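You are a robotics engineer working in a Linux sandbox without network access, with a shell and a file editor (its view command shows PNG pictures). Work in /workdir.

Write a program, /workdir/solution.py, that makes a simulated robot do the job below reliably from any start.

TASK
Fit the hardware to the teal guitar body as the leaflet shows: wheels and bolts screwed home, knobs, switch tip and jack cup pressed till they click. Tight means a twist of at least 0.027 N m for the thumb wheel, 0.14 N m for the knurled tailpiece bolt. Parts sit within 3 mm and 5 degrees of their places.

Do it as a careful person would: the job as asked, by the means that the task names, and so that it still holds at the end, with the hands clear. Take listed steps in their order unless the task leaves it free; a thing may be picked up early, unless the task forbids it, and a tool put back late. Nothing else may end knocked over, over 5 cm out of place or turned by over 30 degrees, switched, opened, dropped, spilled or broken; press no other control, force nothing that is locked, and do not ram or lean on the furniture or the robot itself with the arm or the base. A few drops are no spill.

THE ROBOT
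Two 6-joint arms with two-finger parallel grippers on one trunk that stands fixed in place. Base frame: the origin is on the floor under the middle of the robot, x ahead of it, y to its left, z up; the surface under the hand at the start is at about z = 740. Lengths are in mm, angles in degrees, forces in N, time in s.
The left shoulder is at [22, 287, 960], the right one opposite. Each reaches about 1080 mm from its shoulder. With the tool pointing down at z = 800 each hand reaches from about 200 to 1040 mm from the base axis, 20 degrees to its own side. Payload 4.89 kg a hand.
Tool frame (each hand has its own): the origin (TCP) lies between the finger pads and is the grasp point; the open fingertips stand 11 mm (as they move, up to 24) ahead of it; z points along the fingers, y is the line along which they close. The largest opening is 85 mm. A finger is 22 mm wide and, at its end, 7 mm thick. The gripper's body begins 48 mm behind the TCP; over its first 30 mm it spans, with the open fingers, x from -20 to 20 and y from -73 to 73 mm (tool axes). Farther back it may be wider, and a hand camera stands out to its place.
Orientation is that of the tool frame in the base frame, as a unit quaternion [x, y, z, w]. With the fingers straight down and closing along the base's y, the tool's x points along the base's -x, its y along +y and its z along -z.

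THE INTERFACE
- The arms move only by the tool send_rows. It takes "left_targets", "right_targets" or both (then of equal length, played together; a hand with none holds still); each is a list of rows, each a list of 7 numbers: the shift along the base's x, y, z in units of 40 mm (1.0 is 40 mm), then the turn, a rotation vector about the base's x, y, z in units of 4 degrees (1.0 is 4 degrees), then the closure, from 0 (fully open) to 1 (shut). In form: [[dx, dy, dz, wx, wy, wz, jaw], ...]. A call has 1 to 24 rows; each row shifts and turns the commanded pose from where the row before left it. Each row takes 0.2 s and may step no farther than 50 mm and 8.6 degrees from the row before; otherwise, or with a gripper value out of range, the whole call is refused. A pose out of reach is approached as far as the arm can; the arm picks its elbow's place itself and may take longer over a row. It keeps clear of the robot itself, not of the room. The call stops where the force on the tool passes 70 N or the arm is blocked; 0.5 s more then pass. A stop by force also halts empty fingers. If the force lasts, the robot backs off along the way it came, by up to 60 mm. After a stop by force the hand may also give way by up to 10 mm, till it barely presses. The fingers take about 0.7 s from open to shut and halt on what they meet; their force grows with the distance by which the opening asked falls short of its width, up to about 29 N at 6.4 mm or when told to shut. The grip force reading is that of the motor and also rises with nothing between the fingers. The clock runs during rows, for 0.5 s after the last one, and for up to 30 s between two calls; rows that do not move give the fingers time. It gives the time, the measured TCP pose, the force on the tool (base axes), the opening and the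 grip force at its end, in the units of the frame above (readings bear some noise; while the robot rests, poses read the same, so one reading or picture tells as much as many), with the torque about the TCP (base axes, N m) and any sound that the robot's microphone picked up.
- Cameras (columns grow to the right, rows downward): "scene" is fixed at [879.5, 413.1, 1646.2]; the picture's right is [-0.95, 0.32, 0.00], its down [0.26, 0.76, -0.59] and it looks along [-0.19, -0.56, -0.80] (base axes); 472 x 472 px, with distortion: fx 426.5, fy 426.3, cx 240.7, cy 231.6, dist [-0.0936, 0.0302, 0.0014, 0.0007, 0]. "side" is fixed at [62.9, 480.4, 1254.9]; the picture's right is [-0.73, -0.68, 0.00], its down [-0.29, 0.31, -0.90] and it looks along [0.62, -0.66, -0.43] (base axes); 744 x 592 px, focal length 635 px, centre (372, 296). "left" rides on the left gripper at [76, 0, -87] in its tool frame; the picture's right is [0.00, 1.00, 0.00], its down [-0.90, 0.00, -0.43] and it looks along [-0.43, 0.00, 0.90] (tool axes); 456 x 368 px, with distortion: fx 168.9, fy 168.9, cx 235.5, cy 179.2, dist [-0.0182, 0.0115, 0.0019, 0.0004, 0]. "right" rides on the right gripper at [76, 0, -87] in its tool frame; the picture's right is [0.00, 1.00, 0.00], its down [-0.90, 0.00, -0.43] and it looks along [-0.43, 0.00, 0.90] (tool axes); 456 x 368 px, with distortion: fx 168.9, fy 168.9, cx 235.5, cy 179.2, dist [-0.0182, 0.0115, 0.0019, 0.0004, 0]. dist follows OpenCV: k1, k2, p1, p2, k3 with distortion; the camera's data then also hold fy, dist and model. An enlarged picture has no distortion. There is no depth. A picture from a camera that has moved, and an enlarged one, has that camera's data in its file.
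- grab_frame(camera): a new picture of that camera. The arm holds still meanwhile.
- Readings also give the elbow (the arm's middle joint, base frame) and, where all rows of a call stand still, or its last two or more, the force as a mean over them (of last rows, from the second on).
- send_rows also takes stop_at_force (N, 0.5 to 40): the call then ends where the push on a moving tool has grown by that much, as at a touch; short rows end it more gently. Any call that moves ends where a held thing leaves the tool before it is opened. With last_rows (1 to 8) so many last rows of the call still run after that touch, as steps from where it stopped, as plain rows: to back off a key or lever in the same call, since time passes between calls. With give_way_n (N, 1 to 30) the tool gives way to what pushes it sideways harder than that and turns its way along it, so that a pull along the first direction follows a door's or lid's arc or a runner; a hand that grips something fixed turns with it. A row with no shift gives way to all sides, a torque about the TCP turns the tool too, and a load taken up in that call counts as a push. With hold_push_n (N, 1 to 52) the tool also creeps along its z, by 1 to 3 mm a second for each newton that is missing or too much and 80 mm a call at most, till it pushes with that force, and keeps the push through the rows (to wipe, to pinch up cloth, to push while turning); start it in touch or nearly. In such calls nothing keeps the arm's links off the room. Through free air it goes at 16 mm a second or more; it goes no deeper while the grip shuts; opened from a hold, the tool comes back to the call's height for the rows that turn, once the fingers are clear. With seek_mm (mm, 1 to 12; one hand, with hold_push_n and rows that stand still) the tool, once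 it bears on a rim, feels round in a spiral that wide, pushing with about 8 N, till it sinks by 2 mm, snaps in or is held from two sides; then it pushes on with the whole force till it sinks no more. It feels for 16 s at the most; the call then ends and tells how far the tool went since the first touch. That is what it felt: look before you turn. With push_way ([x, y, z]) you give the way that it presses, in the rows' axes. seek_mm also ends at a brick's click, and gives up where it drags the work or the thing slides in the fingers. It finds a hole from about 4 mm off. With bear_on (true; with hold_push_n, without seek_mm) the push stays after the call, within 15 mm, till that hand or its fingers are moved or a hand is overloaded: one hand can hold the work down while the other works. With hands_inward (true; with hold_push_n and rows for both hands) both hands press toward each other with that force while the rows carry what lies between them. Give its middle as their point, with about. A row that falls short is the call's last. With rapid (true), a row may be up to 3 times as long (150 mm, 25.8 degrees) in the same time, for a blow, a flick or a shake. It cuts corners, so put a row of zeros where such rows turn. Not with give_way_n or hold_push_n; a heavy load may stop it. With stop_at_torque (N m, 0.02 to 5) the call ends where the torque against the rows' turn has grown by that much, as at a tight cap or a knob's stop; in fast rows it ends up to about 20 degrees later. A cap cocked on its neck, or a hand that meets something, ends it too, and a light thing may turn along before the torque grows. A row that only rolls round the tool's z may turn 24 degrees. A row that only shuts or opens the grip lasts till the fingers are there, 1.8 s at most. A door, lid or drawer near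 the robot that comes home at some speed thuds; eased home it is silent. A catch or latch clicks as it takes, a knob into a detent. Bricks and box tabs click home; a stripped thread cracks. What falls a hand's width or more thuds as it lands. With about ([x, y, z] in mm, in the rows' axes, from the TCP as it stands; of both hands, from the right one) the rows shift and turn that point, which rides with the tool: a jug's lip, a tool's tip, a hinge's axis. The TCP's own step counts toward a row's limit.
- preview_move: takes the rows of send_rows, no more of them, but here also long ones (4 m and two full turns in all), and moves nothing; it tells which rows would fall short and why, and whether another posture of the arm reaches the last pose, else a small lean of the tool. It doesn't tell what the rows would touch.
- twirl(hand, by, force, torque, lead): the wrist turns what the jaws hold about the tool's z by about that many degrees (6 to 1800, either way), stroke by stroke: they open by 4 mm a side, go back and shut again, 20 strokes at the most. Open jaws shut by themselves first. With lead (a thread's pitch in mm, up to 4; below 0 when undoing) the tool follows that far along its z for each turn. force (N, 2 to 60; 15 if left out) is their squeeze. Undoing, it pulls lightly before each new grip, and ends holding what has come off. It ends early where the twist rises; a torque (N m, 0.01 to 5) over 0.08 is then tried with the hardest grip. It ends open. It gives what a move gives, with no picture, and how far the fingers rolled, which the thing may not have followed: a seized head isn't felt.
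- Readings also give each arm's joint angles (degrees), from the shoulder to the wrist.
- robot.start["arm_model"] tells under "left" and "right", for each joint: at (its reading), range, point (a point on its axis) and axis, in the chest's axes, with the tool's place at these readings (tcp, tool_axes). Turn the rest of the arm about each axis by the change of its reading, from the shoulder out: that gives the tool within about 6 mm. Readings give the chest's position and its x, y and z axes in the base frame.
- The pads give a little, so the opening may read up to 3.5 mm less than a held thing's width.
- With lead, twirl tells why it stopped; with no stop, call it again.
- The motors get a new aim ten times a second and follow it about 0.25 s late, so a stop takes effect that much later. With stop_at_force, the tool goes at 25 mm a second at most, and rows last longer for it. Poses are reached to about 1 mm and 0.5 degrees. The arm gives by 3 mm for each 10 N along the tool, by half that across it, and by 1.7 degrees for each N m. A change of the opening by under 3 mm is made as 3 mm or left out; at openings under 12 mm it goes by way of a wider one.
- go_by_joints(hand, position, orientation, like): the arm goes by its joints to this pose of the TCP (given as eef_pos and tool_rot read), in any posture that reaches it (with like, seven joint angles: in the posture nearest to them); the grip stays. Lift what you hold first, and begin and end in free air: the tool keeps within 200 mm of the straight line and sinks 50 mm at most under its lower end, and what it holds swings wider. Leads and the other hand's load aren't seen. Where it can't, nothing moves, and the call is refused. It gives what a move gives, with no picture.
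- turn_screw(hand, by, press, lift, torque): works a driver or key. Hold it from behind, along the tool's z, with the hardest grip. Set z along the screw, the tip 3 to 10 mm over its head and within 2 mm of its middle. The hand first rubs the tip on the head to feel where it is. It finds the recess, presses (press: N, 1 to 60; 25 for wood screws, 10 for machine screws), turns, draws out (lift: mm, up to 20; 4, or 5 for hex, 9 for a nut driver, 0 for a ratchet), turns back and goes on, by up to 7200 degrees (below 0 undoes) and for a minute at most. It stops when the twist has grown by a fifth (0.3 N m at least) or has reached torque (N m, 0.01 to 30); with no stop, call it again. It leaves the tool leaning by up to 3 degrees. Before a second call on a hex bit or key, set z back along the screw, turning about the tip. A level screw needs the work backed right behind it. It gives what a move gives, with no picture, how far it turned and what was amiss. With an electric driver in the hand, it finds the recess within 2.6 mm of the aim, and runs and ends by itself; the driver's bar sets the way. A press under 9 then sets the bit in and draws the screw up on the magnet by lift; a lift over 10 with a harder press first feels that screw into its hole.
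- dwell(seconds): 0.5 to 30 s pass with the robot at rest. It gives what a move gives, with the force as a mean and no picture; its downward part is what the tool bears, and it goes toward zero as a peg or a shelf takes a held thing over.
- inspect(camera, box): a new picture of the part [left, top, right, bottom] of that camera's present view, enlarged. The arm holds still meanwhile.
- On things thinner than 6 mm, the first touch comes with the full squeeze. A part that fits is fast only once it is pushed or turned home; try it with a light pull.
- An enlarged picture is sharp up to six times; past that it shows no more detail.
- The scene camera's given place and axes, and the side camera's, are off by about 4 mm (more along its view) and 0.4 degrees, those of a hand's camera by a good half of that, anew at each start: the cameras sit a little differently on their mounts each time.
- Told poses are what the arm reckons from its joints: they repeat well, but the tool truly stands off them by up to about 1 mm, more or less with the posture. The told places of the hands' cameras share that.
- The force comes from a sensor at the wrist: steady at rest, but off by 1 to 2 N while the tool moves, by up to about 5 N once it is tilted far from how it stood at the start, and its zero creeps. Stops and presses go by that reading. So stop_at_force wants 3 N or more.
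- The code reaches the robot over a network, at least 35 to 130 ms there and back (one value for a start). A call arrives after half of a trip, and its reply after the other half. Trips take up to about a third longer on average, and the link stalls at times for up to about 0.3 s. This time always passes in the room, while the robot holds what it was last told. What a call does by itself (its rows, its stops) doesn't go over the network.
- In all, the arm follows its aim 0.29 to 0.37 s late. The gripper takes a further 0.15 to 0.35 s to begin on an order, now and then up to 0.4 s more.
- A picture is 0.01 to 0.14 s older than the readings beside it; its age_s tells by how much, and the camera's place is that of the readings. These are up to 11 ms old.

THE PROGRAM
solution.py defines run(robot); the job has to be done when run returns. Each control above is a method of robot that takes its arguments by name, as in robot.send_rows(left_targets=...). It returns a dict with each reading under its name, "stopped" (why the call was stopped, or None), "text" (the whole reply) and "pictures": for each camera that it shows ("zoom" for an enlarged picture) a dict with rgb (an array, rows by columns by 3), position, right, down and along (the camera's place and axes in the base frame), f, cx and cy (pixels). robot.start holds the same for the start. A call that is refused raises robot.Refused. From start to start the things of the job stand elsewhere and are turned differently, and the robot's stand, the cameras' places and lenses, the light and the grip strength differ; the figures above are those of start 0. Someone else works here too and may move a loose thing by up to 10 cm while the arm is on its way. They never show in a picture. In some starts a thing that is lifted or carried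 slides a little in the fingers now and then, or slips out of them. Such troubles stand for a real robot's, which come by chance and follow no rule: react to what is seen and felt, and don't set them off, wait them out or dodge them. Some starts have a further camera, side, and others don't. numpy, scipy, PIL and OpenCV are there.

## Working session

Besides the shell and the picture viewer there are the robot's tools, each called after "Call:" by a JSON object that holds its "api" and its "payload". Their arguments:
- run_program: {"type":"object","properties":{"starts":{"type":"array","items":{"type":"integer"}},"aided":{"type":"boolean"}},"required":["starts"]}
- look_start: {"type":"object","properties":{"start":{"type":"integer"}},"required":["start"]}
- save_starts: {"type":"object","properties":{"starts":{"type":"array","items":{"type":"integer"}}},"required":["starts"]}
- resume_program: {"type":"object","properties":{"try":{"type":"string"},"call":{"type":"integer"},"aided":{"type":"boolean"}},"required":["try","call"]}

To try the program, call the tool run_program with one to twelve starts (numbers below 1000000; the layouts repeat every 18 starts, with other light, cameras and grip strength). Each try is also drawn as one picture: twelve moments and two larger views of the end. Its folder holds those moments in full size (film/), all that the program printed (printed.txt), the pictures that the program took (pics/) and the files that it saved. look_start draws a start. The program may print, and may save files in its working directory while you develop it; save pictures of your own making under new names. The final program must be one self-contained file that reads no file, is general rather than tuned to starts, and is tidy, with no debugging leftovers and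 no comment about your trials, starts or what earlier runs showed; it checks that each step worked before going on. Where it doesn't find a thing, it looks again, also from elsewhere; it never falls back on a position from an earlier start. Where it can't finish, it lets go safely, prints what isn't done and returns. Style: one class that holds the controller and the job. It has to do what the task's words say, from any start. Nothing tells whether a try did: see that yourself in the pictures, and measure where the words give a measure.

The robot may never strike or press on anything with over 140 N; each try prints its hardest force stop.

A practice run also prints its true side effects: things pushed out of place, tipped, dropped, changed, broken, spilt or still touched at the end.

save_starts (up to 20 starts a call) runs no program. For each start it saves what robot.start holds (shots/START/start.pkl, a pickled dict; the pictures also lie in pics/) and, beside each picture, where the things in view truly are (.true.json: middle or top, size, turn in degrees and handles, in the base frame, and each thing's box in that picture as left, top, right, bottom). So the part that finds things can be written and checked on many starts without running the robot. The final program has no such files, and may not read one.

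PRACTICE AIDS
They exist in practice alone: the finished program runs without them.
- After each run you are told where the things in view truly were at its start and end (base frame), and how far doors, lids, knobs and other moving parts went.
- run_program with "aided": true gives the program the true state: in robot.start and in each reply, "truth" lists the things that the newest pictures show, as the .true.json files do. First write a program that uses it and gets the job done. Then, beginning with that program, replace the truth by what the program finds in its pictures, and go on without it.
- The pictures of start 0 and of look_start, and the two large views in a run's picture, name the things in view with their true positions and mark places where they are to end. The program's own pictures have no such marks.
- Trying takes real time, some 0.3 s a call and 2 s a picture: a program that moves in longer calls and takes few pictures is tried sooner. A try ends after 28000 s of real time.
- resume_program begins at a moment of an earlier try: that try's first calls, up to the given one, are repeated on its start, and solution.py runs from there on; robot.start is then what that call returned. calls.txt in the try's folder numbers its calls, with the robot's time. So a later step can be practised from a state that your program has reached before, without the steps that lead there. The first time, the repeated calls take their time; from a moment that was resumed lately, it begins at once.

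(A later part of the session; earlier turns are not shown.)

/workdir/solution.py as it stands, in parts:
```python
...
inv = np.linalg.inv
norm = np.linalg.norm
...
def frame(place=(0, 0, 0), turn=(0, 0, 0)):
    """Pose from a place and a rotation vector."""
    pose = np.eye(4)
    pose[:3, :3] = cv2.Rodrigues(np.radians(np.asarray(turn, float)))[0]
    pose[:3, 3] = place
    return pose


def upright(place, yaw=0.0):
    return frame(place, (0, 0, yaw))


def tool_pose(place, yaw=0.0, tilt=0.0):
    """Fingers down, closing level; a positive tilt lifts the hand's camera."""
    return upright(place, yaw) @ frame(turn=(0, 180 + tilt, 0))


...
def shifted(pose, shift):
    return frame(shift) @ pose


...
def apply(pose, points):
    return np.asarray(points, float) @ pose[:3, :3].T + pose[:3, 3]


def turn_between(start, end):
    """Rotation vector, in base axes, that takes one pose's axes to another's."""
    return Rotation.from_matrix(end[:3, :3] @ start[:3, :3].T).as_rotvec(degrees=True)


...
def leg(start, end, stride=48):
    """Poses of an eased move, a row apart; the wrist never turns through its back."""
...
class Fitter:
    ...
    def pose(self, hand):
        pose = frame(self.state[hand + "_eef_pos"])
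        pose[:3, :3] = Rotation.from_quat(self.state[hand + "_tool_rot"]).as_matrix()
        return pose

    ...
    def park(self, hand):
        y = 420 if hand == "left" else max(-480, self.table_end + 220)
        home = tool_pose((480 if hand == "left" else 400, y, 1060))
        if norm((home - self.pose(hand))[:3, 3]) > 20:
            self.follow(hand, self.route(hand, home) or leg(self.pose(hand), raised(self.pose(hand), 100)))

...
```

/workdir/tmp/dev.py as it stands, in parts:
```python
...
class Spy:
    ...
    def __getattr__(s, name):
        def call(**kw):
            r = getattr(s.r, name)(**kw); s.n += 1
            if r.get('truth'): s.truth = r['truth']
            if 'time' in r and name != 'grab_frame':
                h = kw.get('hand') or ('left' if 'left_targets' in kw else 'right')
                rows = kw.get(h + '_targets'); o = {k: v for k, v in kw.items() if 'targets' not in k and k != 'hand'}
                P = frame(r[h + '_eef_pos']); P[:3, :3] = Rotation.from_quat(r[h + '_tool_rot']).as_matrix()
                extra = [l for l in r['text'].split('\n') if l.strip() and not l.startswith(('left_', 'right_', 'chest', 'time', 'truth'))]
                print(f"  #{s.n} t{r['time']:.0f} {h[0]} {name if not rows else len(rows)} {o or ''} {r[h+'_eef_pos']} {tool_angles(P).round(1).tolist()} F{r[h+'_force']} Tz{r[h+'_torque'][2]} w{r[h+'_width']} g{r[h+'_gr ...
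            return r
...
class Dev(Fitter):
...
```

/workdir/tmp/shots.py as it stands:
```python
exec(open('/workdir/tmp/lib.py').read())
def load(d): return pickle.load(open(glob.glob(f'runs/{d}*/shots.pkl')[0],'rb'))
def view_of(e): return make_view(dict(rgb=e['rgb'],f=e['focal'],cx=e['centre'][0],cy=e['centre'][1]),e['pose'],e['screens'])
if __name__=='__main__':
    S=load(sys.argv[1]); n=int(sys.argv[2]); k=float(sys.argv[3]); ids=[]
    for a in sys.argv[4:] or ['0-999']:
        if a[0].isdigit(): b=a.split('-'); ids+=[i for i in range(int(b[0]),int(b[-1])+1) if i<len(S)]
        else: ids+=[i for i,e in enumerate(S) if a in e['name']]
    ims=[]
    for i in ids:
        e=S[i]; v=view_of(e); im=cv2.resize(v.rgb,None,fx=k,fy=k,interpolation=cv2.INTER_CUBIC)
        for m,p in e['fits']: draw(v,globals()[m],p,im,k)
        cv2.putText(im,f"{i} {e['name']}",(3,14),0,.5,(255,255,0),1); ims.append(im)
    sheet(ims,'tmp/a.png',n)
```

```bash
cd /workdir; cut -c1-330 runs/010_start28/log.txt | awk 'NR<=400' | grep -v '^  #.* [lr] [0-9]*  \[' ; python tmp/shots.py 010_start28 5 0.8
```

```text
 calibrate left 4 [-1.39 -2.43  2.73  0.25  0.05  0.04 -0.14  0.01  0.48 -0.21] 0.43
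 calibrate right 4 [ 1.16  0.82  5.57 -0.22  0.02 -0.01 -0.12  0.41 -1.44  0.2 ] 0.92
 plan right [-36. -40.  -0.] [ 737.74 -489.45  779.23] 49.0 True
[0] sight pickup [ 1.14 -0.12 -1.41] 0.81
  #28 t59 r 5 {'stop_at_force': 5} [738.8, -489.2, 776.8] [-36.4, -40.0, 0.3] F[0.0, 0.7, 0.0] Tz-0.13 w49.2 g0.1 right joints allow a turn about the tool's z of: [150.0, -190.0]
[1] hold pickup [-1.08 -0.04 -0.75] [-0.26 -0.59  0.01] 0.53 free [-0.74 -0.05 -0.82] [-0.37 -0.58 -0.02]
  #34 t70 r 6 {'stop_at_force': 3} [748.2, -11.3, 827.6] [-0.1, -39.3, 0.4] F[-0.3, 0.2, 0.5] Tz-0.05 w34.8 g36.3 right joints allow a turn about the tool's z of: [150.0, -190.0] | stopped in row 6 (right hand): the force on the tool changed by as much as was asked; the commanded pose now lies on the row's line, as far along as 
 plan right [ 0.13 -0.   -0.  ] [754.6  -11.11 822.4 ] 49.0 False
[2] sight pickup [-0.74 -0.41 -1.38] 0.79
  #44 t84 r 4 {'stop_at_force': 5} [753.6, -12.1, 821.1] [-0.0, 0.2, -0.2] F[0.0, 0.1, -0.2] Tz0.01 w49.2 g0.1 right joints allow a turn about the tool's z of: [150.0, -190.0]
[3] hold pickup [ 0.47  0.37 -0.97] [-0.05  0.02 -0.18] 0.68 free [ 0.75  0.27 -1.25] [-0.29 -0.11 -0.19]
[4] site [-0.33 -0.14 -0.53] -0.07 0.96 free [-0.27 -0.23 -0.8 ]
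  #55 t99 r 7 {'stop_at_force': 6} [709.4, -162.2, 820.1] [-0.0, 0.1, -0.2] F[0.4, 1.6, 0.3] Tz0.02 w34.8 g37.1 right joints allow a turn about the tool's z of: [160.0, -180.0]
 probe False foot -3.35
  #56 t102 r 10 {'stop_at_force': 6} [708.7, -162.1, 809.4] [0.1, 0.2, 0.0] F[0.0, 0.3, -1.2] Tz0.0 w34.8 g37.0 right joints allow a turn about the tool's z of: [160.0, -180.0]
 probe False foot -14.05
  #61 t111 r 24 {'stop_at_force': 4} [710.0, -161.2, 820.2] [0.1, 0.2, 0.0] F[-0.2, 0.3, 0.4] Tz0.0 w0.0 g20.1 right joints allow a turn about the tool's z of: [160.0, -180.0] | stopped in row 15 (right hand): the force on the tool changed by as much as was asked; the commanded pose now lies on the row's line, as far along as th
 top True 11.2
[5] peek
 plan right [77. 25.  0.] [ 851.57 -490.21  779.95] 49.0 True
[6] sight pickup [-0.03 -0.27 -1.34] 0.82
  #72 t126 r 4 {'stop_at_force': 5} [851.4, -490.0, 779.2] [77.4, 25.4, 0.1] F[0.0, 0.9, -0.6] Tz-0.05 w48.8 g0.1 right joints allow a turn about the tool's z of: [260.0, -90.0]
[7] hold pickup [ 0.73  0.12 -0.38] [ 0.01 -0.93 -0.43] 0.59 free [ 0.88 -0.11 -0.64] [-0.55 -1.11 -0.38]
  #78 t138 r 6 {'stop_at_force': 3} [761.1, -15.0, 826.5] [-29.5, 26.1, 0.2] F[0.0, -0.1, 0.5] Tz0.06 w35.2 g36.6 right joints allow a turn about the tool's z of: [130.0, -210.0] | stopped in row 6 (right hand): the force on the tool changed by as much as was asked; the commanded pose now lies on the row's line, as far along as 
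 plan right [-29.97  -0.     0.  ] [754.97 -11.24 822.4 ] 49.0 False
[8] sight pickup [-0.68  0.48 -1.26] 0.77
  #88 t152 r 4 {'stop_at_force': 5} [754.6, -11.2, 821.1] [-29.4, -0.2, 0.2] F[-0.1, 0.5, -0.1] Tz0.02 w49.2 g0.0 right joints allow a turn about the tool's z of: [120.0, -220.0]
[9] hold pickup [ 0.57  0.21 -1.13] [-0.06  0.7  -0.11] 0.69 free [ 0.86  0.09 -1.44] [-0.35  0.57 -0.08]
[10] site [-3.65  5.7  -0.34] -0.23 0.95 free [-3.57  5.54 -0.78]
  #99 t168 r 8 {'stop_at_force': 6} [705.7, -251.3, 819.2] [-0.2, -0.8, 0.3] F[1.0, 0.3, -1.8] Tz0.02 w34.8 g36.8 right joints allow a turn about the tool's z of: [170.0, -170.0]
 probe False foot -4.29
  #100 t170 r 9 {'stop_at_force': 6} [705.8, -251.4, 810.2] [-0.3, -0.8, 0.3] F[0.2, 0.2, -1.4] Tz0.01 w34.8 g36.5 right joints allow a turn about the tool's z of: [170.0, -170.0]
 probe False foot -13.29
  #105 t180 r 24 {'stop_at_force': 4} [706.0, -251.5, 820.2] [-0.3, -0.0, -0.2] F[0.1, 0.3, 0.3] Tz0.02 w0.0 g19.8 right joints allow a turn about the tool's z of: [170.0, -170.0] | stopped in row 16 (right hand): the force on the tool changed by as much as was asked; the commanded pose now lies on the row's line, as far along a
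 top True 11.2
[11] peek
 plan right [0. 0. 0.] [730.   170.   788.39] 34.0 False
[12] sight thumb wheel [-0.89  0.59 -0.5 ] 0.71
  #116 t194 r 4 {'stop_at_force': 5} [729.3, 169.9, 788.5] [-0.5, -0.1, 0.3] F[0.5, 0.2, -0.2] Tz0.0 w34.0 g0.1 right joints allow a turn about the tool's z of: [140.0, -200.0]
[13] hold thumb wheel [-0.11  0.28 -0.33] [-0.07  0.51  0.  ] 0.73 free [ 0.45  0.28 -1.06] [-0.02 -0.18  0.  ]
[14] site [-4.13  2.01 -0.  ] 0.0 0.36 free [-4.18  2.01  0.13]
  #127 t210 r 8 {'stop_at_force': 6} [668.8, -117.7, 831.0] [0.1, -0.8, 0.2] F[0.0, 0.2, 1.0] Tz0.03 w19.6 g36.8 right joints allow a turn about the tool's z of: [160.0, -190.0] | stopped in row 8 (right hand): the force on the tool changed by as much as was asked; the commanded pose now lies on the row's line, as far along as t
 probe True foot 20.67
  #128 t212 r 20 {'stop_at_force': 4} [668.8, -117.7, 831.0] [0.1, -0.8, 0.2] F[0.0, 0.2, 0.9] Tz0.03 w19.6 g37.2 right joints allow a turn about the tool's z of: [160.0, -190.0] | stopped in row 3 (right hand): the force on the tool changed by as much as was asked; the commanded pose now lies on the row's line, as far along as 
 probe True foot 20.67
  #129 t232 r twirl {'by': 1800, 'force': 15, 'torque': 0.045, 'lead': 0.7} [667.9, -116.4, 829.0] [40.0, -0.8, -0.2] F[0.0, 0.4, -0.7] Tz-0.01 w0.0 g29.7 fingers rolled: 140.0 | strokes: 2 | stopped: the grip shut on nothing
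  #130 t234 r twirl {'by': 1800, 'force': 15, 'torque': 0.045, 'lead': 0.7} [667.9, -116.4, 829.0] [40.0, -0.8, -0.2] F[0.1, 0.2, -0.4] Tz0.01 w0.0 g29.7 fingers rolled: 0.0 | strokes: 0 | stopped: the jaws are shut, and hold nothing
[15] peek
 plan right [0. 0. 0.] [730.   120.   788.39] 34.0 False
[16] sight thumb wheel [-0.6   0.37 -0.5 ] 0.75
  #141 t248 r 5 {'stop_at_force': 5} [729.1, 120.4, 787.2] [-0.2, -0.0, -0.3] F[0.1, 0.3, -0.5] Tz0.01 w34.0 g0.0 right joints allow a turn about the tool's z of: [140.0, -200.0]
[17] hold thumb wheel [-0.37  0.36 -0.33] [-0.19  0.45 -0.  ] 0.73 free [ 0.15  0.35 -1.  ] [-0.27 -0.21  0.  ]
[18] site [-3.35  5.69 -0.03] 0.0 0.78 free [-1.5   5.72 -4.78]
  #152 t263 r 7 {'stop_at_force': 6} [743.1, -114.1, 825.4] [-0.3, -0.3, -0.6] F[0.2, 0.4, -0.8] Tz0.01 w20.0 g36.6 right joints allow a turn about the tool's z of: [160.0, -190.0]
 probe False foot 16.36
  #153 t266 r 16 {'stop_at_force': 4} [743.1, -113.8, 815.8] [-0.2, -0.3, -0.6] F[-0.4, 1.1, 0.1] Tz0.01 w20.0 g37.0 right joints allow a turn about the tool's z of: [160.0, -190.0] | stopped in row 12 (right hand): the force on the tool changed by as much as was asked; the commanded pose now lies on the row's line, as far along
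 probe True foot 6.76
  #154 t329 r twirl {'by': 1800, 'force': 15, 'torque': 0.045, 'lead': 0.7} [743.8, -113.9, 813.7] [-140.8, 0.0, -0.1] F[0.2, 0.3, -0.8] Tz0.0 w29.6 g0.1 fingers rolled: 1040.0 | strokes: 7
  #155 t391 r twirl {'by': 1800, 'force': 15, 'torque': 0.045, 'lead': 0.7} [743.5, -114.4, 812.9] [-141.6, -0.2, -0.7] F[0.5, -0.1, -0.7] Tz0.02 w29.6 g0.1 fingers rolled: 900.0 | strokes: 6
[19] peek
```

View /workdir/tmp/a.png

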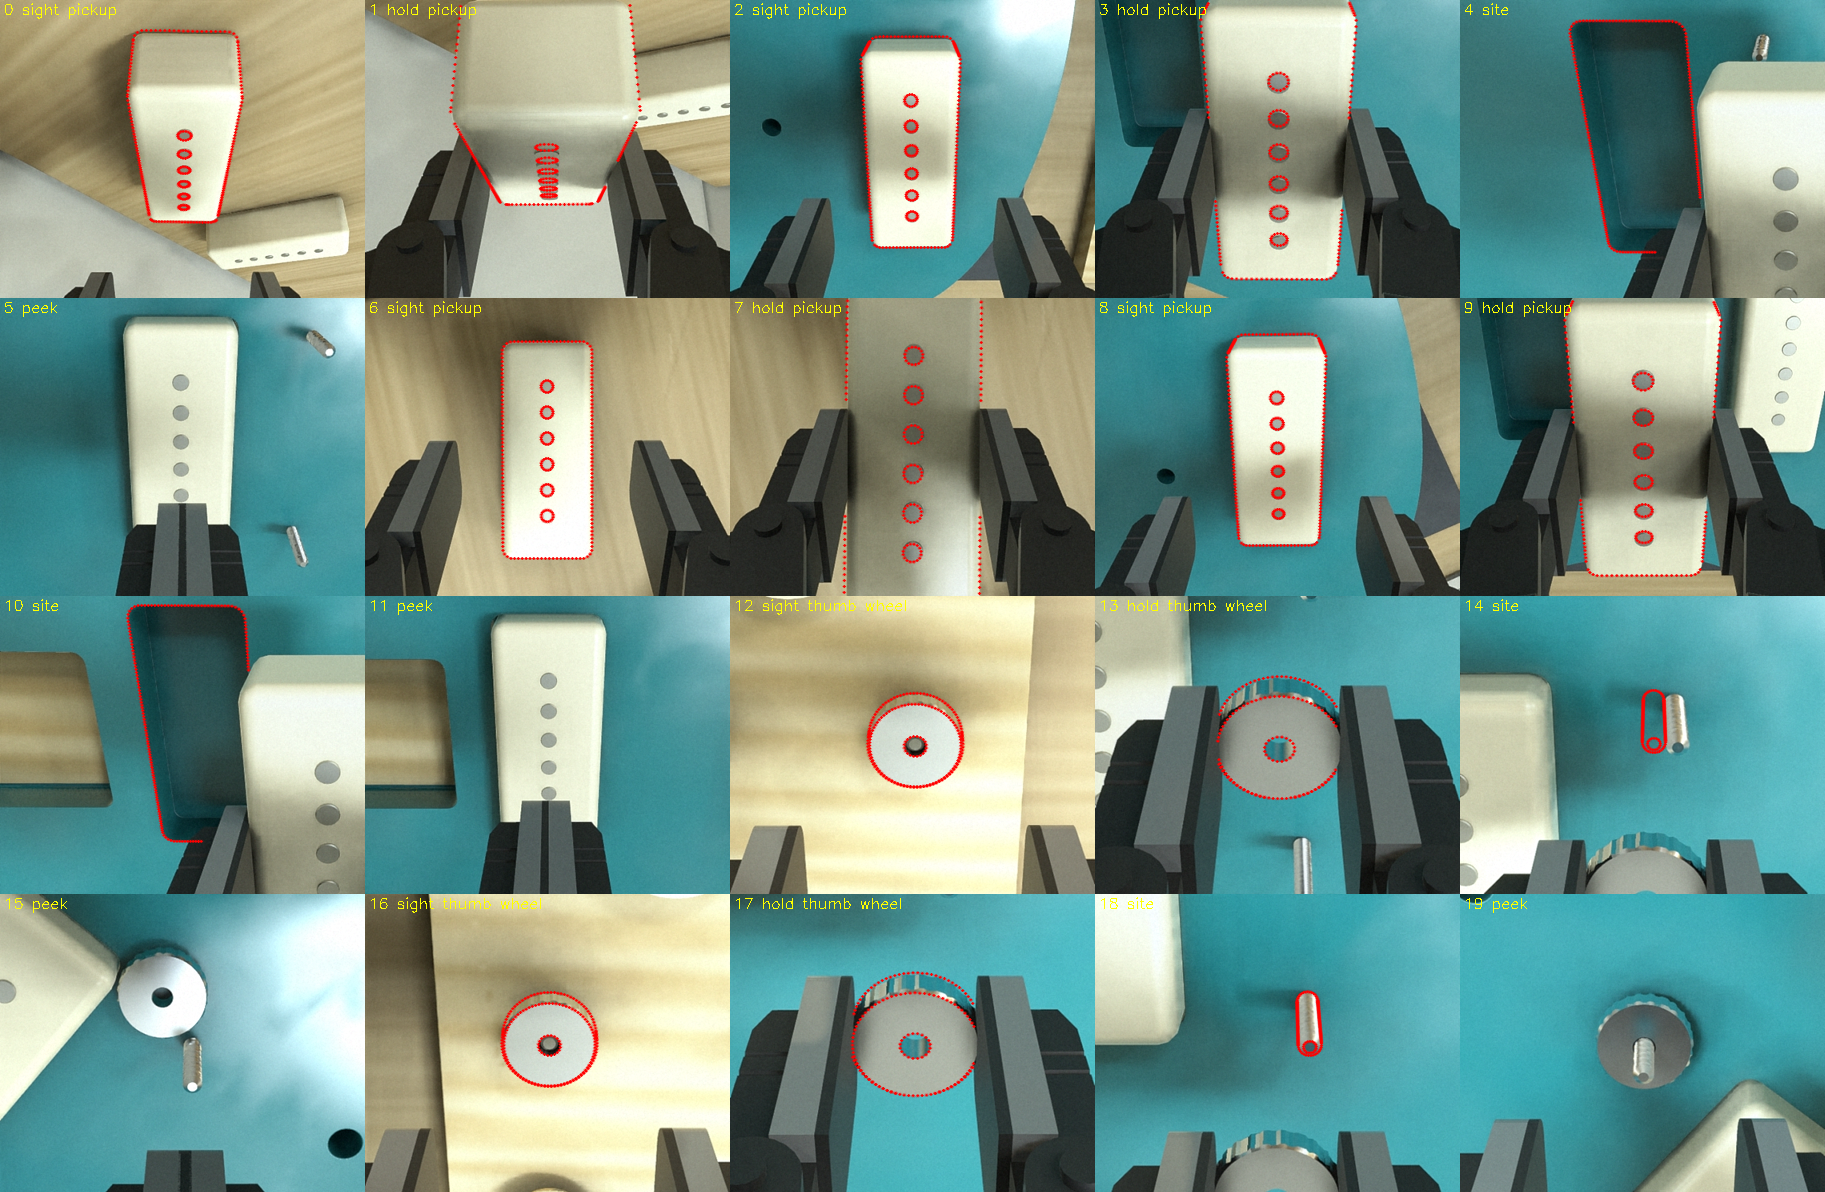

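```bash
cd /workdir; sed -i "s/'chest', 'time', 'truth'))\]/'chest', 'time', 'truth', 'left joints', 'right joints'))]/; s/' | '.join(extra)}/' | '.join(l[:130] for l in extra)}/" tmp/dev.py; sed 's/right joints allow[^|]*//' runs/010_start28/log.txt | cut -c1-170 | awk '/#50 /,/#98 /'; python - <<'EOF'
import pickle
S=pickle.load(open('/workdir/runs/010_start28/shots.pkl','rb'))
for i,e in enumerate(S): print(i,[(t['name'][:12],t['centre']) for t in e['truth'] if 'pick' in t['name'] or 'body' in t['name']])
EOF
grep -m1 -o 'stopped in row 6.*' runs/010_start28/log.txt
```

```text
  #50 t91 r 3  [708.8, -161.9, 855.1] [-0.0, 0.1, -0.1] F[-0.1, 0.3, -2.2] Tz0.01 w34.8 g36.5 
  #51 t93 r 4  [708.4, -161.8, 826.1] [-0.0, 0.2, -0.2] F[-0.1, 0.5, -1.6] Tz0.02 w34.8 g36.9 
  #52 t94 r 3  [708.4, -161.8, 825.7] [0.5, 0.2, -0.2] F[0.2, 0.4, -1.5] Tz0.02 w34.8 g37.0 
  #53 t96 r 3  [709.0, -160.9, 826.3] [-0.0, 0.2, -0.2] F[0.1, 0.1, -1.6] Tz0.02 w34.8 g37.4 
  #54 t97 r 3  [709.0, -162.6, 825.7] [-0.0, 0.2, -0.2] F[0.0, 0.6, -1.4] Tz0.0 w34.8 g36.7 
  #55 t99 r 7 {'stop_at_force': 6} [709.4, -162.2, 820.1] [-0.0, 0.1, -0.2] F[0.4, 1.6, 0.3] Tz0.02 w34.8 g37.1 
 probe False foot -3.35
  #56 t102 r 10 {'stop_at_force': 6} [708.7, -162.1, 809.4] [0.1, 0.2, 0.0] F[0.0, 0.3, -1.2] Tz0.0 w34.8 g37.0 
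 probe False foot -14.05
  #57 t103 r 3  [708.7, -162.1, 809.4] [0.1, 0.2, 0.0] F[0.1, 0.4, -0.2] Tz0.0 w41.2 g0.0 
  #58 t104 r 2  [708.0, -162.8, 834.1] [0.1, 0.2, 0.0] F[0.1, 0.0, -0.7] Tz-0.02 w41.2 g0.1 
  #59 t106 r 3  [708.0, -162.8, 834.2] [0.1, 0.2, 0.0] F[0.1, -0.2, -0.6] Tz-0.01 w0.0 g19.8 
  #60 t107 r 1  [710.0, -160.8, 832.2] [0.1, 0.2, 0.0] F[0.3, 0.0, -0.7] Tz-0.02 w0.0 g20.1 
  #61 t111 r 24 {'stop_at_force': 4} [710.0, -161.2, 820.2] [0.1, 0.2, 0.0] F[-0.2, 0.3, 0.4] Tz0.0 w0.0 g20.1 | stopped in row 15 (right hand): the force on the tool cha
 top True 11.2
  #62 t112 r 3  [710.1, -161.3, 864.7] [0.1, 0.2, 0.0] F[0.0, 0.4, -1.3] Tz0.0 w0.0 g20.0 
  #63 t113 r 2  [710.2, -161.3, 864.5] [0.1, 0.2, 0.0] F[0.0, 0.4, -1.4] Tz-0.01 w0.0 g19.8 
[5] peek
 plan right [77. 25.  0.] [ 851.57 -490.21  779.95] 49.0 True
  #65 t118 r 16  [851.7, -490.1, 830.5] [76.6, 24.8, -0.3] F[-0.1, 1.1, -0.7] Tz-0.02 w48.8 g0.1 
[6] sight pickup [-0.03 -0.27 -1.34] 0.82
  #67 t119 r 2  [851.1, -490.7, 797.1] [77.5, 25.0, 0.5] F[0.1, 0.9, -0.4] Tz-0.04 w48.8 g0.0 
  #68 t120 r 3  [852.0, -490.1, 790.5] [76.9, 25.2, -0.0] F[-0.5, 0.4, -0.5] Tz0.0 w48.8 g0.0 
  #69 t122 r 3  [851.7, -491.3, 790.3] [76.6, 24.8, -0.3] F[-0.2, 0.6, -0.9] Tz-0.03 w48.8 g0.1 
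  #70 t123 r 3  [851.0, -490.4, 790.4] [76.6, 24.8, -0.3] F[0.4, 0.9, -0.5] Tz-0.05 w48.8 g0.0 
  #71 t124 r 3  [851.7, -490.0, 790.3] [77.4, 25.2, 0.1] F[0.1, 0.7, -1.0] Tz-0.06 w48.8 g0.1 
  #72 t126 r 4 {'stop_at_force': 5} [851.4, -490.0, 779.2] [77.4, 25.4, 0.1] F[0.0, 0.9, -0.6] Tz-0.05 w48.8 g0.1 
  #73 t128 r 3  [852.2, -490.5, 779.5] [77.4, 25.4, 0.2] F[0.1, 0.7, 1.5] Tz-0.03 w35.2 g36.1 
  #74 t130 r 5  [851.5, -490.4, 831.2] [77.5, 25.2, 0.5] F[-0.1, 1.1, -2.5] Tz-0.04 w35.2 g36.0 
[7] hold pickup [ 0.73  0.12 -0.38] [ 0.01 -0.93 -0.43] 0.59 free [ 0.88 -0.11 -0.64] [-0.55 -1.11 -0.38]
  #76 t135 r 20  [761.1, -15.1, 865.5] [-29.7, 26.2, -0.3] F[0.9, 0.1, -1.5] Tz0.09 w35.2 g36.2 
  #77 t136 r 3  [761.1, -15.3, 832.3] [-29.5, 26.1, 0.2] F[0.2, 0.3, -1.1] Tz0.07 w35.2 g36.2 
  #78 t138 r 6 {'stop_at_force': 3} [761.1, -15.0, 826.5] [-29.5, 26.1, 0.2] F[0.0, -0.1, 0.5] Tz0.06 w35.2 g36.6 | stopped in row 6 (right hand): the force on the tool c
  #79 t140 r 3  [761.2, -15.1, 826.5] [-29.4, 26.6, 0.4] F[0.5, 0.4, 0.0] Tz0.1 w41.2 g0.1 
  #80 t141 r 3  [761.4, -15.0, 875.9] [-29.5, 26.5, 0.3] F[0.5, 0.2, -0.6] Tz0.09 w41.2 g0.1 
 plan right [-29.97  -0.     0.  ] [754.97 -11.24 822.4 ] 49.0 False
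  #81 t143 r 7  [754.6, -11.4, 873.4] [-30.0, -0.1, -0.2] F[-0.2, 0.1, -0.1] Tz0.02 w49.2 g0.0 
[8] sight pickup [-0.68  0.48 -1.26] 0.77
  #83 t145 r 2  [754.6, -11.0, 839.3] [-29.3, -0.2, 0.2] F[0.4, 0.3, -0.3] Tz-0.01 w49.2 g0.0 
  #84 t146 r 3  [754.0, -10.2, 832.9] [-29.4, 0.4, -0.1] F[-0.1, 0.7, -0.3] Tz0.03 w49.2 g0.0 
  #85 t148 r 3  [754.7, -11.3, 832.9] [-29.4, -0.2, 0.2] F[0.0, 0.1, -0.2] Tz0.01 w49.2 g0.0 
  #86 t149 r 3  [753.9, -10.4, 832.9] [-29.4, -0.1, -0.3] F[0.3, 0.3, -0.3] Tz0.0 w49.2 g0.0 
  #87 t150 r 3  [754.5, -11.1, 833.0] [-29.4, -0.2, 0.2] F[0.0, 0.2, -0.7] Tz0.01 w49.2 g0.0 
  #88 t152 r 4 {'stop_at_force': 5} [754.6, -11.2, 821.1] [-29.4, -0.2, 0.2] F[-0.1, 0.5, -0.1] Tz0.02 w49.2 g0.0 
  #89 t154 r 3  [754.6, -11.2, 821.4] [-29.2, -0.2, 0.2] F[0.1, 0.4, 0.2] Tz0.02 w34.8 g37.0 
  #90 t155 r 5  [754.3, -11.3, 873.3] [-29.2, -0.2, 0.2] F[-0.2, 0.8, -1.9] Tz0.0 w34.8 g36.6 
  #91 t158 r 8  [710.3, -208.2, 862.2] [0.2, 0.3, 0.3] F[0.4, 0.8, -1.9] Tz0.03 w34.8 g36.9 
[9] hold pickup [ 0.57  0.21 -1.13] [-0.06  0.7  -0.11] 0.69 free [ 0.86  0.09 -1.44] [-0.35  0.57 -0.08]
[10] site [-3.65  5.7  -0.34] -0.23 0.95 free [-3.57  5.54 -0.78]
  #94 t159 r 3  [704.7, -251.6, 856.0] [-0.3, -1.4, 0.1] F[0.1, 0.7, -1.7] Tz0.01 w34.8 g37.1 
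  #95 t161 r 5  [706.2, -252.3, 825.4] [-0.3, -0.9, 0.5] F[0.0, 0.5, -1.3] Tz0.0 w34.8 g36.3 
  #96 t162 r 3  [705.5, -251.3, 826.0] [0.2, -0.6, 0.1] F[-0.5, 0.2, -1.4] Tz0.01 w34.8 g36.9 
  #97 t164 r 3  [705.3, -252.7, 826.0] [-0.3, -1.1, 0.0] F[0.1, 0.4, -2.1] Tz0.0 w34.8 g36.6 
  #98 t165 r 3  [705.5, -251.5, 826.7] [-0.3, -0.8, 0.3] F[0.0, 0.2, -1.6] Tz0.01 w34.8 g37.0 
0 [('cream pickup', [744.0, -494.0, 754.0]), ('cream pickup', [850.0, -497.0, 754.0])]
1 [('cream pickup', [743.0, -494.0, 806.0]), ('cream pickup', [850.0, -497.0, 754.0])]
2 [('cream pickup', [754.0, -12.0, 799.0]), ('cream pickup', [850.0, -497.0, 754.0]), ('teal guitar ', [710.0, -173.0, 775.0])]
3 [('cream pickup', [710.0, -112.0, 840.0]), ('cream pickup', [850.0, -497.0, 754.0]), ('teal guitar ', [710.0, -173.0, 775.0])]
4 [('cream pickup', [710.0, -112.0, 840.0]), ('cream pickup', [850.0, -497.0, 754.0]), ('teal guitar ', [710.0, -173.0, 775.0])]
5 [('cream pickup', [710.0, -162.0, 783.0]), ('cream pickup', [850.0, -497.0, 754.0]), ('teal guitar ', [710.0, -173.0, 775.0])]
6 [('cream pickup', [710.0, -162.0, 783.0]), ('cream pickup', [850.0, -497.0, 754.0])]
7 [('cream pickup', [710.0, -162.0, 783.0]), ('cream pickup', [850.0, -498.0, 806.0])]
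8 [('cream pickup', [707.0, -156.0, 783.0]), ('cream pickup', [755.0, -11.0, 799.0]), ('teal guitar ', [706.0, -167.0, 775.0])]
9 [('cream pickup', [707.0, -156.0, 783.0]), ('cream pickup', [710.0, -208.0, 840.0]), ('teal guitar ', [706.0, -167.0, 775.0])]
10 [('cream pickup', [707.0, -156.0, 783.0]), ('cream pickup', [710.0, -208.0, 840.0]), ('teal guitar ', [706.0, -167.0, 775.0])]
11 [('cream pickup', [707.0, -156.0, 783.0]), ('cream pickup', [706.0, -252.0, 783.0]), ('teal guitar ', [706.0, -167.0, 775.0])]
12 [('cream pickup', [707.0, -156.0, 783.0]), ('cream pickup', [706.0, -252.0, 783.0])]
13 [('cream pickup', [707.0, -156.0, 783.0]), ('cream pickup', [706.0, -252.0, 783.0]), ('teal guitar ', [706.0, -167.0, 775.0])]
14 [('cream pickup', [707.0, -156.0, 783.0]), ('cream pickup', [706.0, -252.0, 783.0]), ('teal guitar ', [706.0, -167.0, 775.0])]
15 [('cream pickup', [707.0, -156.0, 783.0]), ('cream pickup', [706.0, -252.0, 783.0]), ('teal guitar ', [707.0, -167.0, 775.0])]
16 [('cream pickup', [707.0, -156.0, 783.0]), ('cream pickup', [706.0, -252.0, 783.0])]
17 [('cream pickup', [707.0, -156.0, 783.0]), ('cream pickup', [706.0, -252.0, 783.0]), ('teal guitar ', [707.0, -167.0, 775.0])]
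18 [('cream pickup', [707.0, -156.0, 783.0]), ('cream pickup', [706.0, -252.0, 783.0]), ('teal guitar ', [707.0, -167.0, 775.0])]
19 [('cream pickup', [707.0, -157.0, 783.0]), ('cream pickup', [706.0, -252.0, 783.0]), ('teal guitar ', [706.0, -167.0, 775.0])]
stopped in row 6 (right hand): the force on the tool changed by as much as was asked; the commanded pose now lies on the row's line, as far along as the tool got
```

```bash
cd /workdir; for d in runs/009_* runs/010*; do stat -c '%y %n' $d/film.png; done | cut -c12-19,36-; stat -c '%y %n' solution.py | cut -c12-19,36-; ls runs/010_start28; head -3 runs/010_start28/calls.txt | cut -c1-200; cat > tmp/s7.py <<'EOF'
exec(open('/workdir/solution.py').read())
a=tool_pose((851.5,-490.4,831.2),77.5,25.2); b=tool_pose((761.1,-15.1,865.5),-29.7,26.2)
ih=inv(tool_pose((852.2,-490.5,779.5),77.4,25.4))@upright((850,-497,740),77)
for p in leg(a,b,8):
    P=p@ih; l=apply(inv(P),(793,-320,807))
    if abs(l[0])<60 and abs(l[1])<40: print(l)
EOF
python tmp/s7.py
```

```text
00:00:00 runs/009_start27/film.png
00:00:00 runs/009_start28/film.png
00:00:00 runs/009_start29/film.png
00:00:00 runs/009_start30/film.png
00:00:00 runs/009_start31/film.png
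00:00:00 runs/009_start32/film.png
00:00:00 runs/009_start33/film.png
00:00:00 runs/009_start34/film.png
00:00:00 runs/009_start35/film.png
00:00:00 runs/010_start28/film.png
14:43:26 solution.py
calls.txt
film
film.png
log.txt
pics
printed.txt
shots.pkl
solution.py
1 1.8 s send_rows
2 5.2 s send_rows
3 5.3 s inspect
[ 1.46 37.75  4.71]
[-3.51 31.29  4.18]
[-8.15 24.5   3.63]
[-12.45  17.39   3.08]
[-16.38   9.99   2.52]
[-19.92   2.32   1.96]
[-23.04  -5.61   1.39]
[-25.71 -13.77   0.82]
[-27.94 -22.13   0.25]
[-29.68 -30.67  -0.33]
[-30.95 -39.36  -0.91]
```

```bash
cd /workdir; cat > tmp/exp2.py <<'EOF'


def run(robot):
    s = Dev(robot); r = robot; h = 'right'; f = open('hyst.txt', 'w')
    s.park('left')
    P0 = tool_pose((720, -100, 900), 0); cmd = [s.pose(h)]
    def go(targets, still=2, tag=''):
        poses = []; a = cmd[0]
        for t in targets:
            poses += leg(a, t) if norm((t - a)[:3, 3]) > 30 else [t]; a = t
        poses = cmd[:1] + poses; cmd[0] = a
        rows = [[float(v) for v in [*(b - a)[:3, 3] / 40, *turn_between(a, b) / 4, 0]] for a, b in zip(poses, poses[1:])] + [[0] * 7] * still
        t0 = time.time(); s.state = r.send_rows(right_targets=rows)
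        print(tag, (cmd[0] - P0)[:3, 3], 'err', (s.pose(h) - cmd[0])[:3, 3], turn_between(cmd[0], s.pose(h)), s.state['right_joint angles'], round(time.time() - t0, 2), file=f, flush=True)
    S = lambda *v: shifted(P0, v)
    go([P0], tag='arrive'); go([], 15, 'wait')
    for y in (.4, .8, 1.2, 1.6, 2, 1.6, 1.2, .8, .4, 0): go([S(0, y, 0)], tag='y')
    for x in (.4, .8, 1.2, 1.6, 2, 1.6, 1.2, .8, .4, 0): go([S(x, 0, 0)], tag='x')
    for a, b in ((5, 5), (5, 5), (-5, -5), (-5, -5), (5, -5), (-5, 5)):
        go([S(a, b, 20), S(a, b, 20), S(0, 0, 12), S(0, 0, 12), S(0, 0, 6), P0], tag=f'from{a},{b}')
    for a, b in ((5, 5), (-5, -5), (5, -5)):
        go([S(a, b, 20), S(a, b, 20), S(0, 0, 12), S(0, 0, 12)] + [S(0, 0, z) for z in range(11, -1, -1)], tag=f'slow{a},{b}')
    for sg in (1, -1, 1):
        go([shifted(P0 @ frame(turn=np.array([.3, .3, .3]) * k * sg), np.array([1, 1, 1]) * k * sg) for k in (3, 3, -2, -2, 1.3, 1.3, -.8, -.8, .5, .5, -.3, -.3, .15, .15, 0)], tag='dither')
    for sg in (1, -1):
        go([shifted(P0 @ frame(turn=np.array([.3, .3, .3]) * k * sg), np.array([1, 1, 1]) * k * sg) for k in (3, 3, 2, 1.5, 1, .7, .5, .3, .2, .1, 0)], tag='creep')
    t0 = time.time(); r.inspect(camera='right', box=[100, 100, 176, 162]); print('inspect', time.time() - t0, file=f)
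    t0 = time.time(); r.dwell(seconds=10); print('dwell10', time.time() - t0, file=f)
    for rapid, st in ((False, 24), (True, 24), (True, 48), (True, 70)):
        try:
            t0 = time.time(); a = r.send_rows(right_targets=[[0, 0, 0, 0, 0, st / 4, 0]] * (144 // st), rapid=rapid); b = r.send_rows(right_targets=[[0, 0, 0, 0, 0, -st / 4, 0]] * (144 // st), rapid=rapid)
            print('roll', rapid, st, b['time'] - a['time'], a['right_joint angles'][6], b['right_joint angles'][6], time.time() - t0, file=f)
        except r.Refused as e: print(e, file=f)
    f.flush()
EOF
cat src/*.py tmp/dev.py tmp/exp2.py > solution.py
```

```text
(no output)
```

Call:
{"api": "run_program", "payload": {"starts": [28], "aided": true}}

```text
start 28: the program ran to its end; ended at 101 s after 45 calls; force stops 0; side effects: none; picture: runs/011_start28/film.png
truly, at the start (base frame, mm): cream pickup middle [744.0, -494.0, 754.0], turned -126.0 degrees; cream pickup middle [850.0, -497.0, 754.0], turned 167.0 degrees; six-saddle bridge middle [590.0, -465.0, 746.0], turned 123.0 degrees; tailpiece middle [609.0, -539.0, 746.0], turned -79.0 degrees; cream switch ring middle [682.0, 145.0, 765.0], turned -90.0 degrees; thumb wheel middle [730.0, 170.0, 766.0], turned -90.0 degrees; knurled tailpiece bolt middle [845.0, 170.0, 758.0], turned -90.0 degrees; orange ribbed knob middle [610.0, 162.0, 748.0], turned -13.0 degrees; black ribbed knob middle [517.0, 27.0, 748.0], turned -92.0 degrees; thumb wheel middle [730.0, 120.0, 766.0], turned -90.0 degrees; knurled tailpiece bolt middle [845.0, 120.0, 758.0], turned -90.0 degrees; orange ribbed knob middle [595.0, 103.0, 748.0], turned -1.0 degrees; black ribbed knob middle [853.0, 232.0, 748.0], turned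 -18.0 degrees; cream switch tip middle [785.0, 170.0, 765.0], turned -90.0 degrees; jack cup middle [785.0, 120.0, 759.0], turned -90.0 degrees; black lead middle [719.0, 316.0, 743.0]
truly, at the end (base frame, mm): cream pickup middle [744.0, -494.0, 754.0], turned -126.0 degrees; cream pickup middle [850.0, -497.0, 754.0], turned 167.0 degrees; six-saddle bridge middle [590.0, -465.0, 746.0], turned 123.0 degrees; tailpiece middle [609.0, -539.0, 746.0], turned -79.0 degrees; cream switch ring middle [682.0, 145.0, 765.0], turned -90.0 degrees; thumb wheel middle [730.0, 170.0, 766.0], turned -90.0 degrees; knurled tailpiece bolt middle [845.0, 170.0, 758.0], turned -90.0 degrees; orange ribbed knob middle [610.0, 162.0, 748.0], turned -13.0 degrees; black ribbed knob middle [517.0, 27.0, 748.0], turned -92.0 degrees; thumb wheel middle [730.0, 120.0, 766.0], turned -90.0 degrees; knurled tailpiece bolt middle [845.0, 120.0, 758.0], turned -90.0 degrees; orange ribbed knob middle [595.0, 103.0, 748.0], turned -1.0 degrees; black ribbed knob middle [853.0, 232.0, 748.0], turned -18.0 degrees; cream switch tip middle [785.0, 170.0, 765.0], turned -90.0 degrees; jack cup middle [785.0, 120.0, 759.0], turned -90.0 degrees; teal guitar body middle [710.0, -173.0, 775.0], turned -90.0 degrees
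```

```bash
cd /workdir; cat runs/011*/hyst.txt
```

```text
arrive [0. 0. 0.] err [-0.3 -0.6 -0.3] [0.11 0.11 0.  ] [15.3, 37.8, 0.0, 75.3, 113.0, 89.9, 15.3] 2.57
wait [0. 0. 0.] err [-0.2 -0.7 -0.2] [0.11 0.11 0.  ] [15.3, 37.8, 0.0, 75.3, 113.1, 89.9, 15.3] 2.75
y [0.  0.4 0. ] err [ 0.6  0.  -0.1] [0.11 0.11 0.  ] [15.3, 37.9, 0.0, 75.1, 113.0, 89.9, 15.4] 1.0
y [0.  0.8 0. ] err [-0.3  0.2 -0.1] [0.11 0.11 0.  ] [15.4, 37.9, 0.0, 75.2, 113.0, 89.9, 15.4] 1.7
y [0.  1.2 0. ] err [-0.3 -0.2 -0.1] [0.11 0.11 0.  ] [15.4, 37.9, 0.0, 75.2, 113.0, 89.9, 15.4] 1.23
y [0.  1.6 0. ] err [-0.3 -0.6 -0.1] [0.11 0.11 0.  ] [15.4, 37.9, 0.0, 75.2, 113.0, 89.9, 15.4] 1.24
y [0. 2. 0.] err [-0.1  0.2  0.1] [0.11 0.11 0.  ] [15.5, 37.9, 0.0, 75.1, 112.9, 89.9, 15.5] 1.21
y [0.  1.6 0. ] err [ 0.5 -0.2 -0.1] [0.11 0.11 0.  ] [15.4, 38.0, 0.0, 75.0, 112.9, 89.9, 15.4] 1.92
y [0.  1.2 0. ] err [ 0.5  0.2 -0.1] [0.11 0.11 0.  ] [15.4, 38.0, 0.0, 75.0, 112.9, 89.9, 15.5] 1.18
y [0.  0.8 0. ] err [-0.1  0.  -0.2] [0.11 0.11 0.  ] [15.4, 37.8, 0.0, 75.2, 113.0, 89.9, 15.4] 1.3
y [0.  0.4 0. ] err [-0.1  0.4 -0.2] [0.11 0.11 0.  ] [15.4, 37.9, 0.0, 75.2, 113.0, 89.9, 15.4] 1.16
y [0. 0. 0.] err [ 0.5  0.2 -0.2] [0.11 0.11 0.  ] [15.3, 37.9, 0.0, 75.1, 113.0, 89.9, 15.3] 1.79
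x [0.4 0.  0. ] err [ 0.1  0.2 -0.1] [0.11 0.11 0.  ] [15.3, 37.9, 0.0, 75.1, 113.0, 89.9, 15.3] 1.19
x [0.8 0.  0. ] err [-0.3  0.2 -0.1] [0.11 0.11 0.  ] [15.3, 37.9, 0.0, 75.1, 113.0, 89.9, 15.3] 0.98
x [1.2 0.  0. ] err [-0.7  0.2 -0.1] [0.11 0.11 0.  ] [15.3, 37.9, 0.0, 75.1, 113.0, 89.9, 15.3] 1.03
x [1.6 0.  0. ] err [ 0.2 -0.1 -0.3] [0.11 0.11 0.  ] [15.3, 38.1, 0.0, 74.9, 112.9, 89.9, 15.3] 1.63
x [2. 0. 0.] err [-0.1 -0.1 -0.2] [0.11 0.11 0.  ] [15.3, 38.1, 0.0, 74.9, 112.9, 89.9, 15.3] 1.17
x [1.6 0.  0. ] err [ 0.3 -0.1 -0.2] [0.11 0.11 0.  ] [15.3, 38.1, 0.0, 74.9, 112.9, 89.9, 15.3] 0.98
x [1.2 0.  0. ] err [ 0.7 -0.1 -0.2] [0.11 0.11 0.  ] [15.3, 38.1, 0.0, 74.9, 112.9, 89.9, 15.3] 1.09
x [0.8 0.  0. ] err [-0.3 -0.1 -0.1] [0.11 0.11 0.  ] [15.3, 37.9, 0.0, 75.2, 113.0, 89.9, 15.3] 1.81
x [0.4 0.  0. ] err [ 0.1 -0.1 -0.2] [0.11 0.11 0.  ] [15.3, 37.9, 0.0, 75.2, 113.0, 89.9, 15.3] 1.09
x [0. 0. 0.] err [ 0.5 -0.1 -0.2] [0.11 0.11 0.  ] [15.3, 37.9, 0.0, 75.2, 113.0, 89.9, 15.3] 0.93
from5,5 [0. 0. 0.] err [ 0.  -0.6  0.2] [0.11 0.11 0.  ] [15.3, 37.8, 0.0, 75.3, 113.0, 89.9, 15.3] 1.82
from5,5 [0. 0. 0.] err [-0.2 -0.4  0. ] [0.11 0.11 0.  ] [15.3, 37.8, 0.0, 75.3, 113.0, 89.9, 15.3] 2.5
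from-5,-5 [0. 0. 0.] err [ 0.1  0.1 -0.1] [0.11 0.11 0.  ] [15.3, 37.8, 0.0, 75.2, 113.0, 89.9, 15.4] 1.55
from-5,-5 [0. 0. 0.] err [ 0.1 -0.3  0.2] [0.11 0.11 0.  ] [15.3, 37.8, 0.0, 75.2, 113.0, 89.9, 15.3] 1.62
from5,-5 [0. 0. 0.] err [ 0.2 -0.3  0. ] [0.11 0.11 0.  ] [15.3, 37.8, 0.0, 75.2, 113.0, 89.9, 15.3] 2.37
from-5,5 [0. 0. 0.] err [ 0.  -0.1 -0.1] [0.11 0.11 0.  ] [15.3, 37.8, 0.0, 75.3, 113.0, 89.9, 15.3] 1.76
slow5,5 [0. 0. 0.] err [ 0.1 -0.1 -0.3] [0.11 0.11 0.  ] [15.3, 37.8, 0.0, 75.2, 113.0, 89.9, 15.3] 3.07
slow-5,-5 [0. 0. 0.] err [0.3 0.1 0.3] [0.11 0.11 0.  ] [15.3, 37.8, 0.0, 75.1, 112.9, 89.9, 15.3] 3.31
slow5,-5 [0. 0. 0.] err [ 0.1  0.1 -0.2] [0.11 0.11 0.  ] [15.3, 37.8, 0.0, 75.2, 113.0, 89.9, 15.4] 2.53
dither [0. 0. 0.] err [-0.4 -0.2 -0.4] [0.11 0.11 0.  ] [15.3, 37.8, 0.0, 75.4, 113.1, 89.9, 15.3] 3.34
dither [0. 0. 0.] err [ 0.  -0.3 -0.2] [0.11 0.   0.  ] [15.3, 37.8, 0.0, 75.4, 113.2, 89.9, 15.2] 2.4
dither [0. 0. 0.] err [-0.2 -0.2  0. ] [0.11 0.   0.11] [15.3, 37.7, 0.0, 75.4, 113.2, 89.9, 15.2] 3.0
creep [0. 0. 0.] err [-0.1 -0.2  0.3] [ 0.    0.   -0.11] [15.3, 37.8, 0.0, 75.3, 113.0, 90.0, 15.4] 1.97
creep [0. 0. 0.] err [ 0.   0.  -0.4] [0. 0. 0.] [15.3, 37.8, 0.0, 75.3, 113.1, 90.0, 15.4] 2.7
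inspect 0.7585570812225342
dwell10 5.293742895126343
roll False 24 1.8999999999999915 -128.8 15.6 3.176558494567871
roll True 24 2.0 -128.9 15.4 3.3908908367156982
row 1 steps farther than a row can; nothing moved
row 1 steps farther than a row can; nothing moved
```

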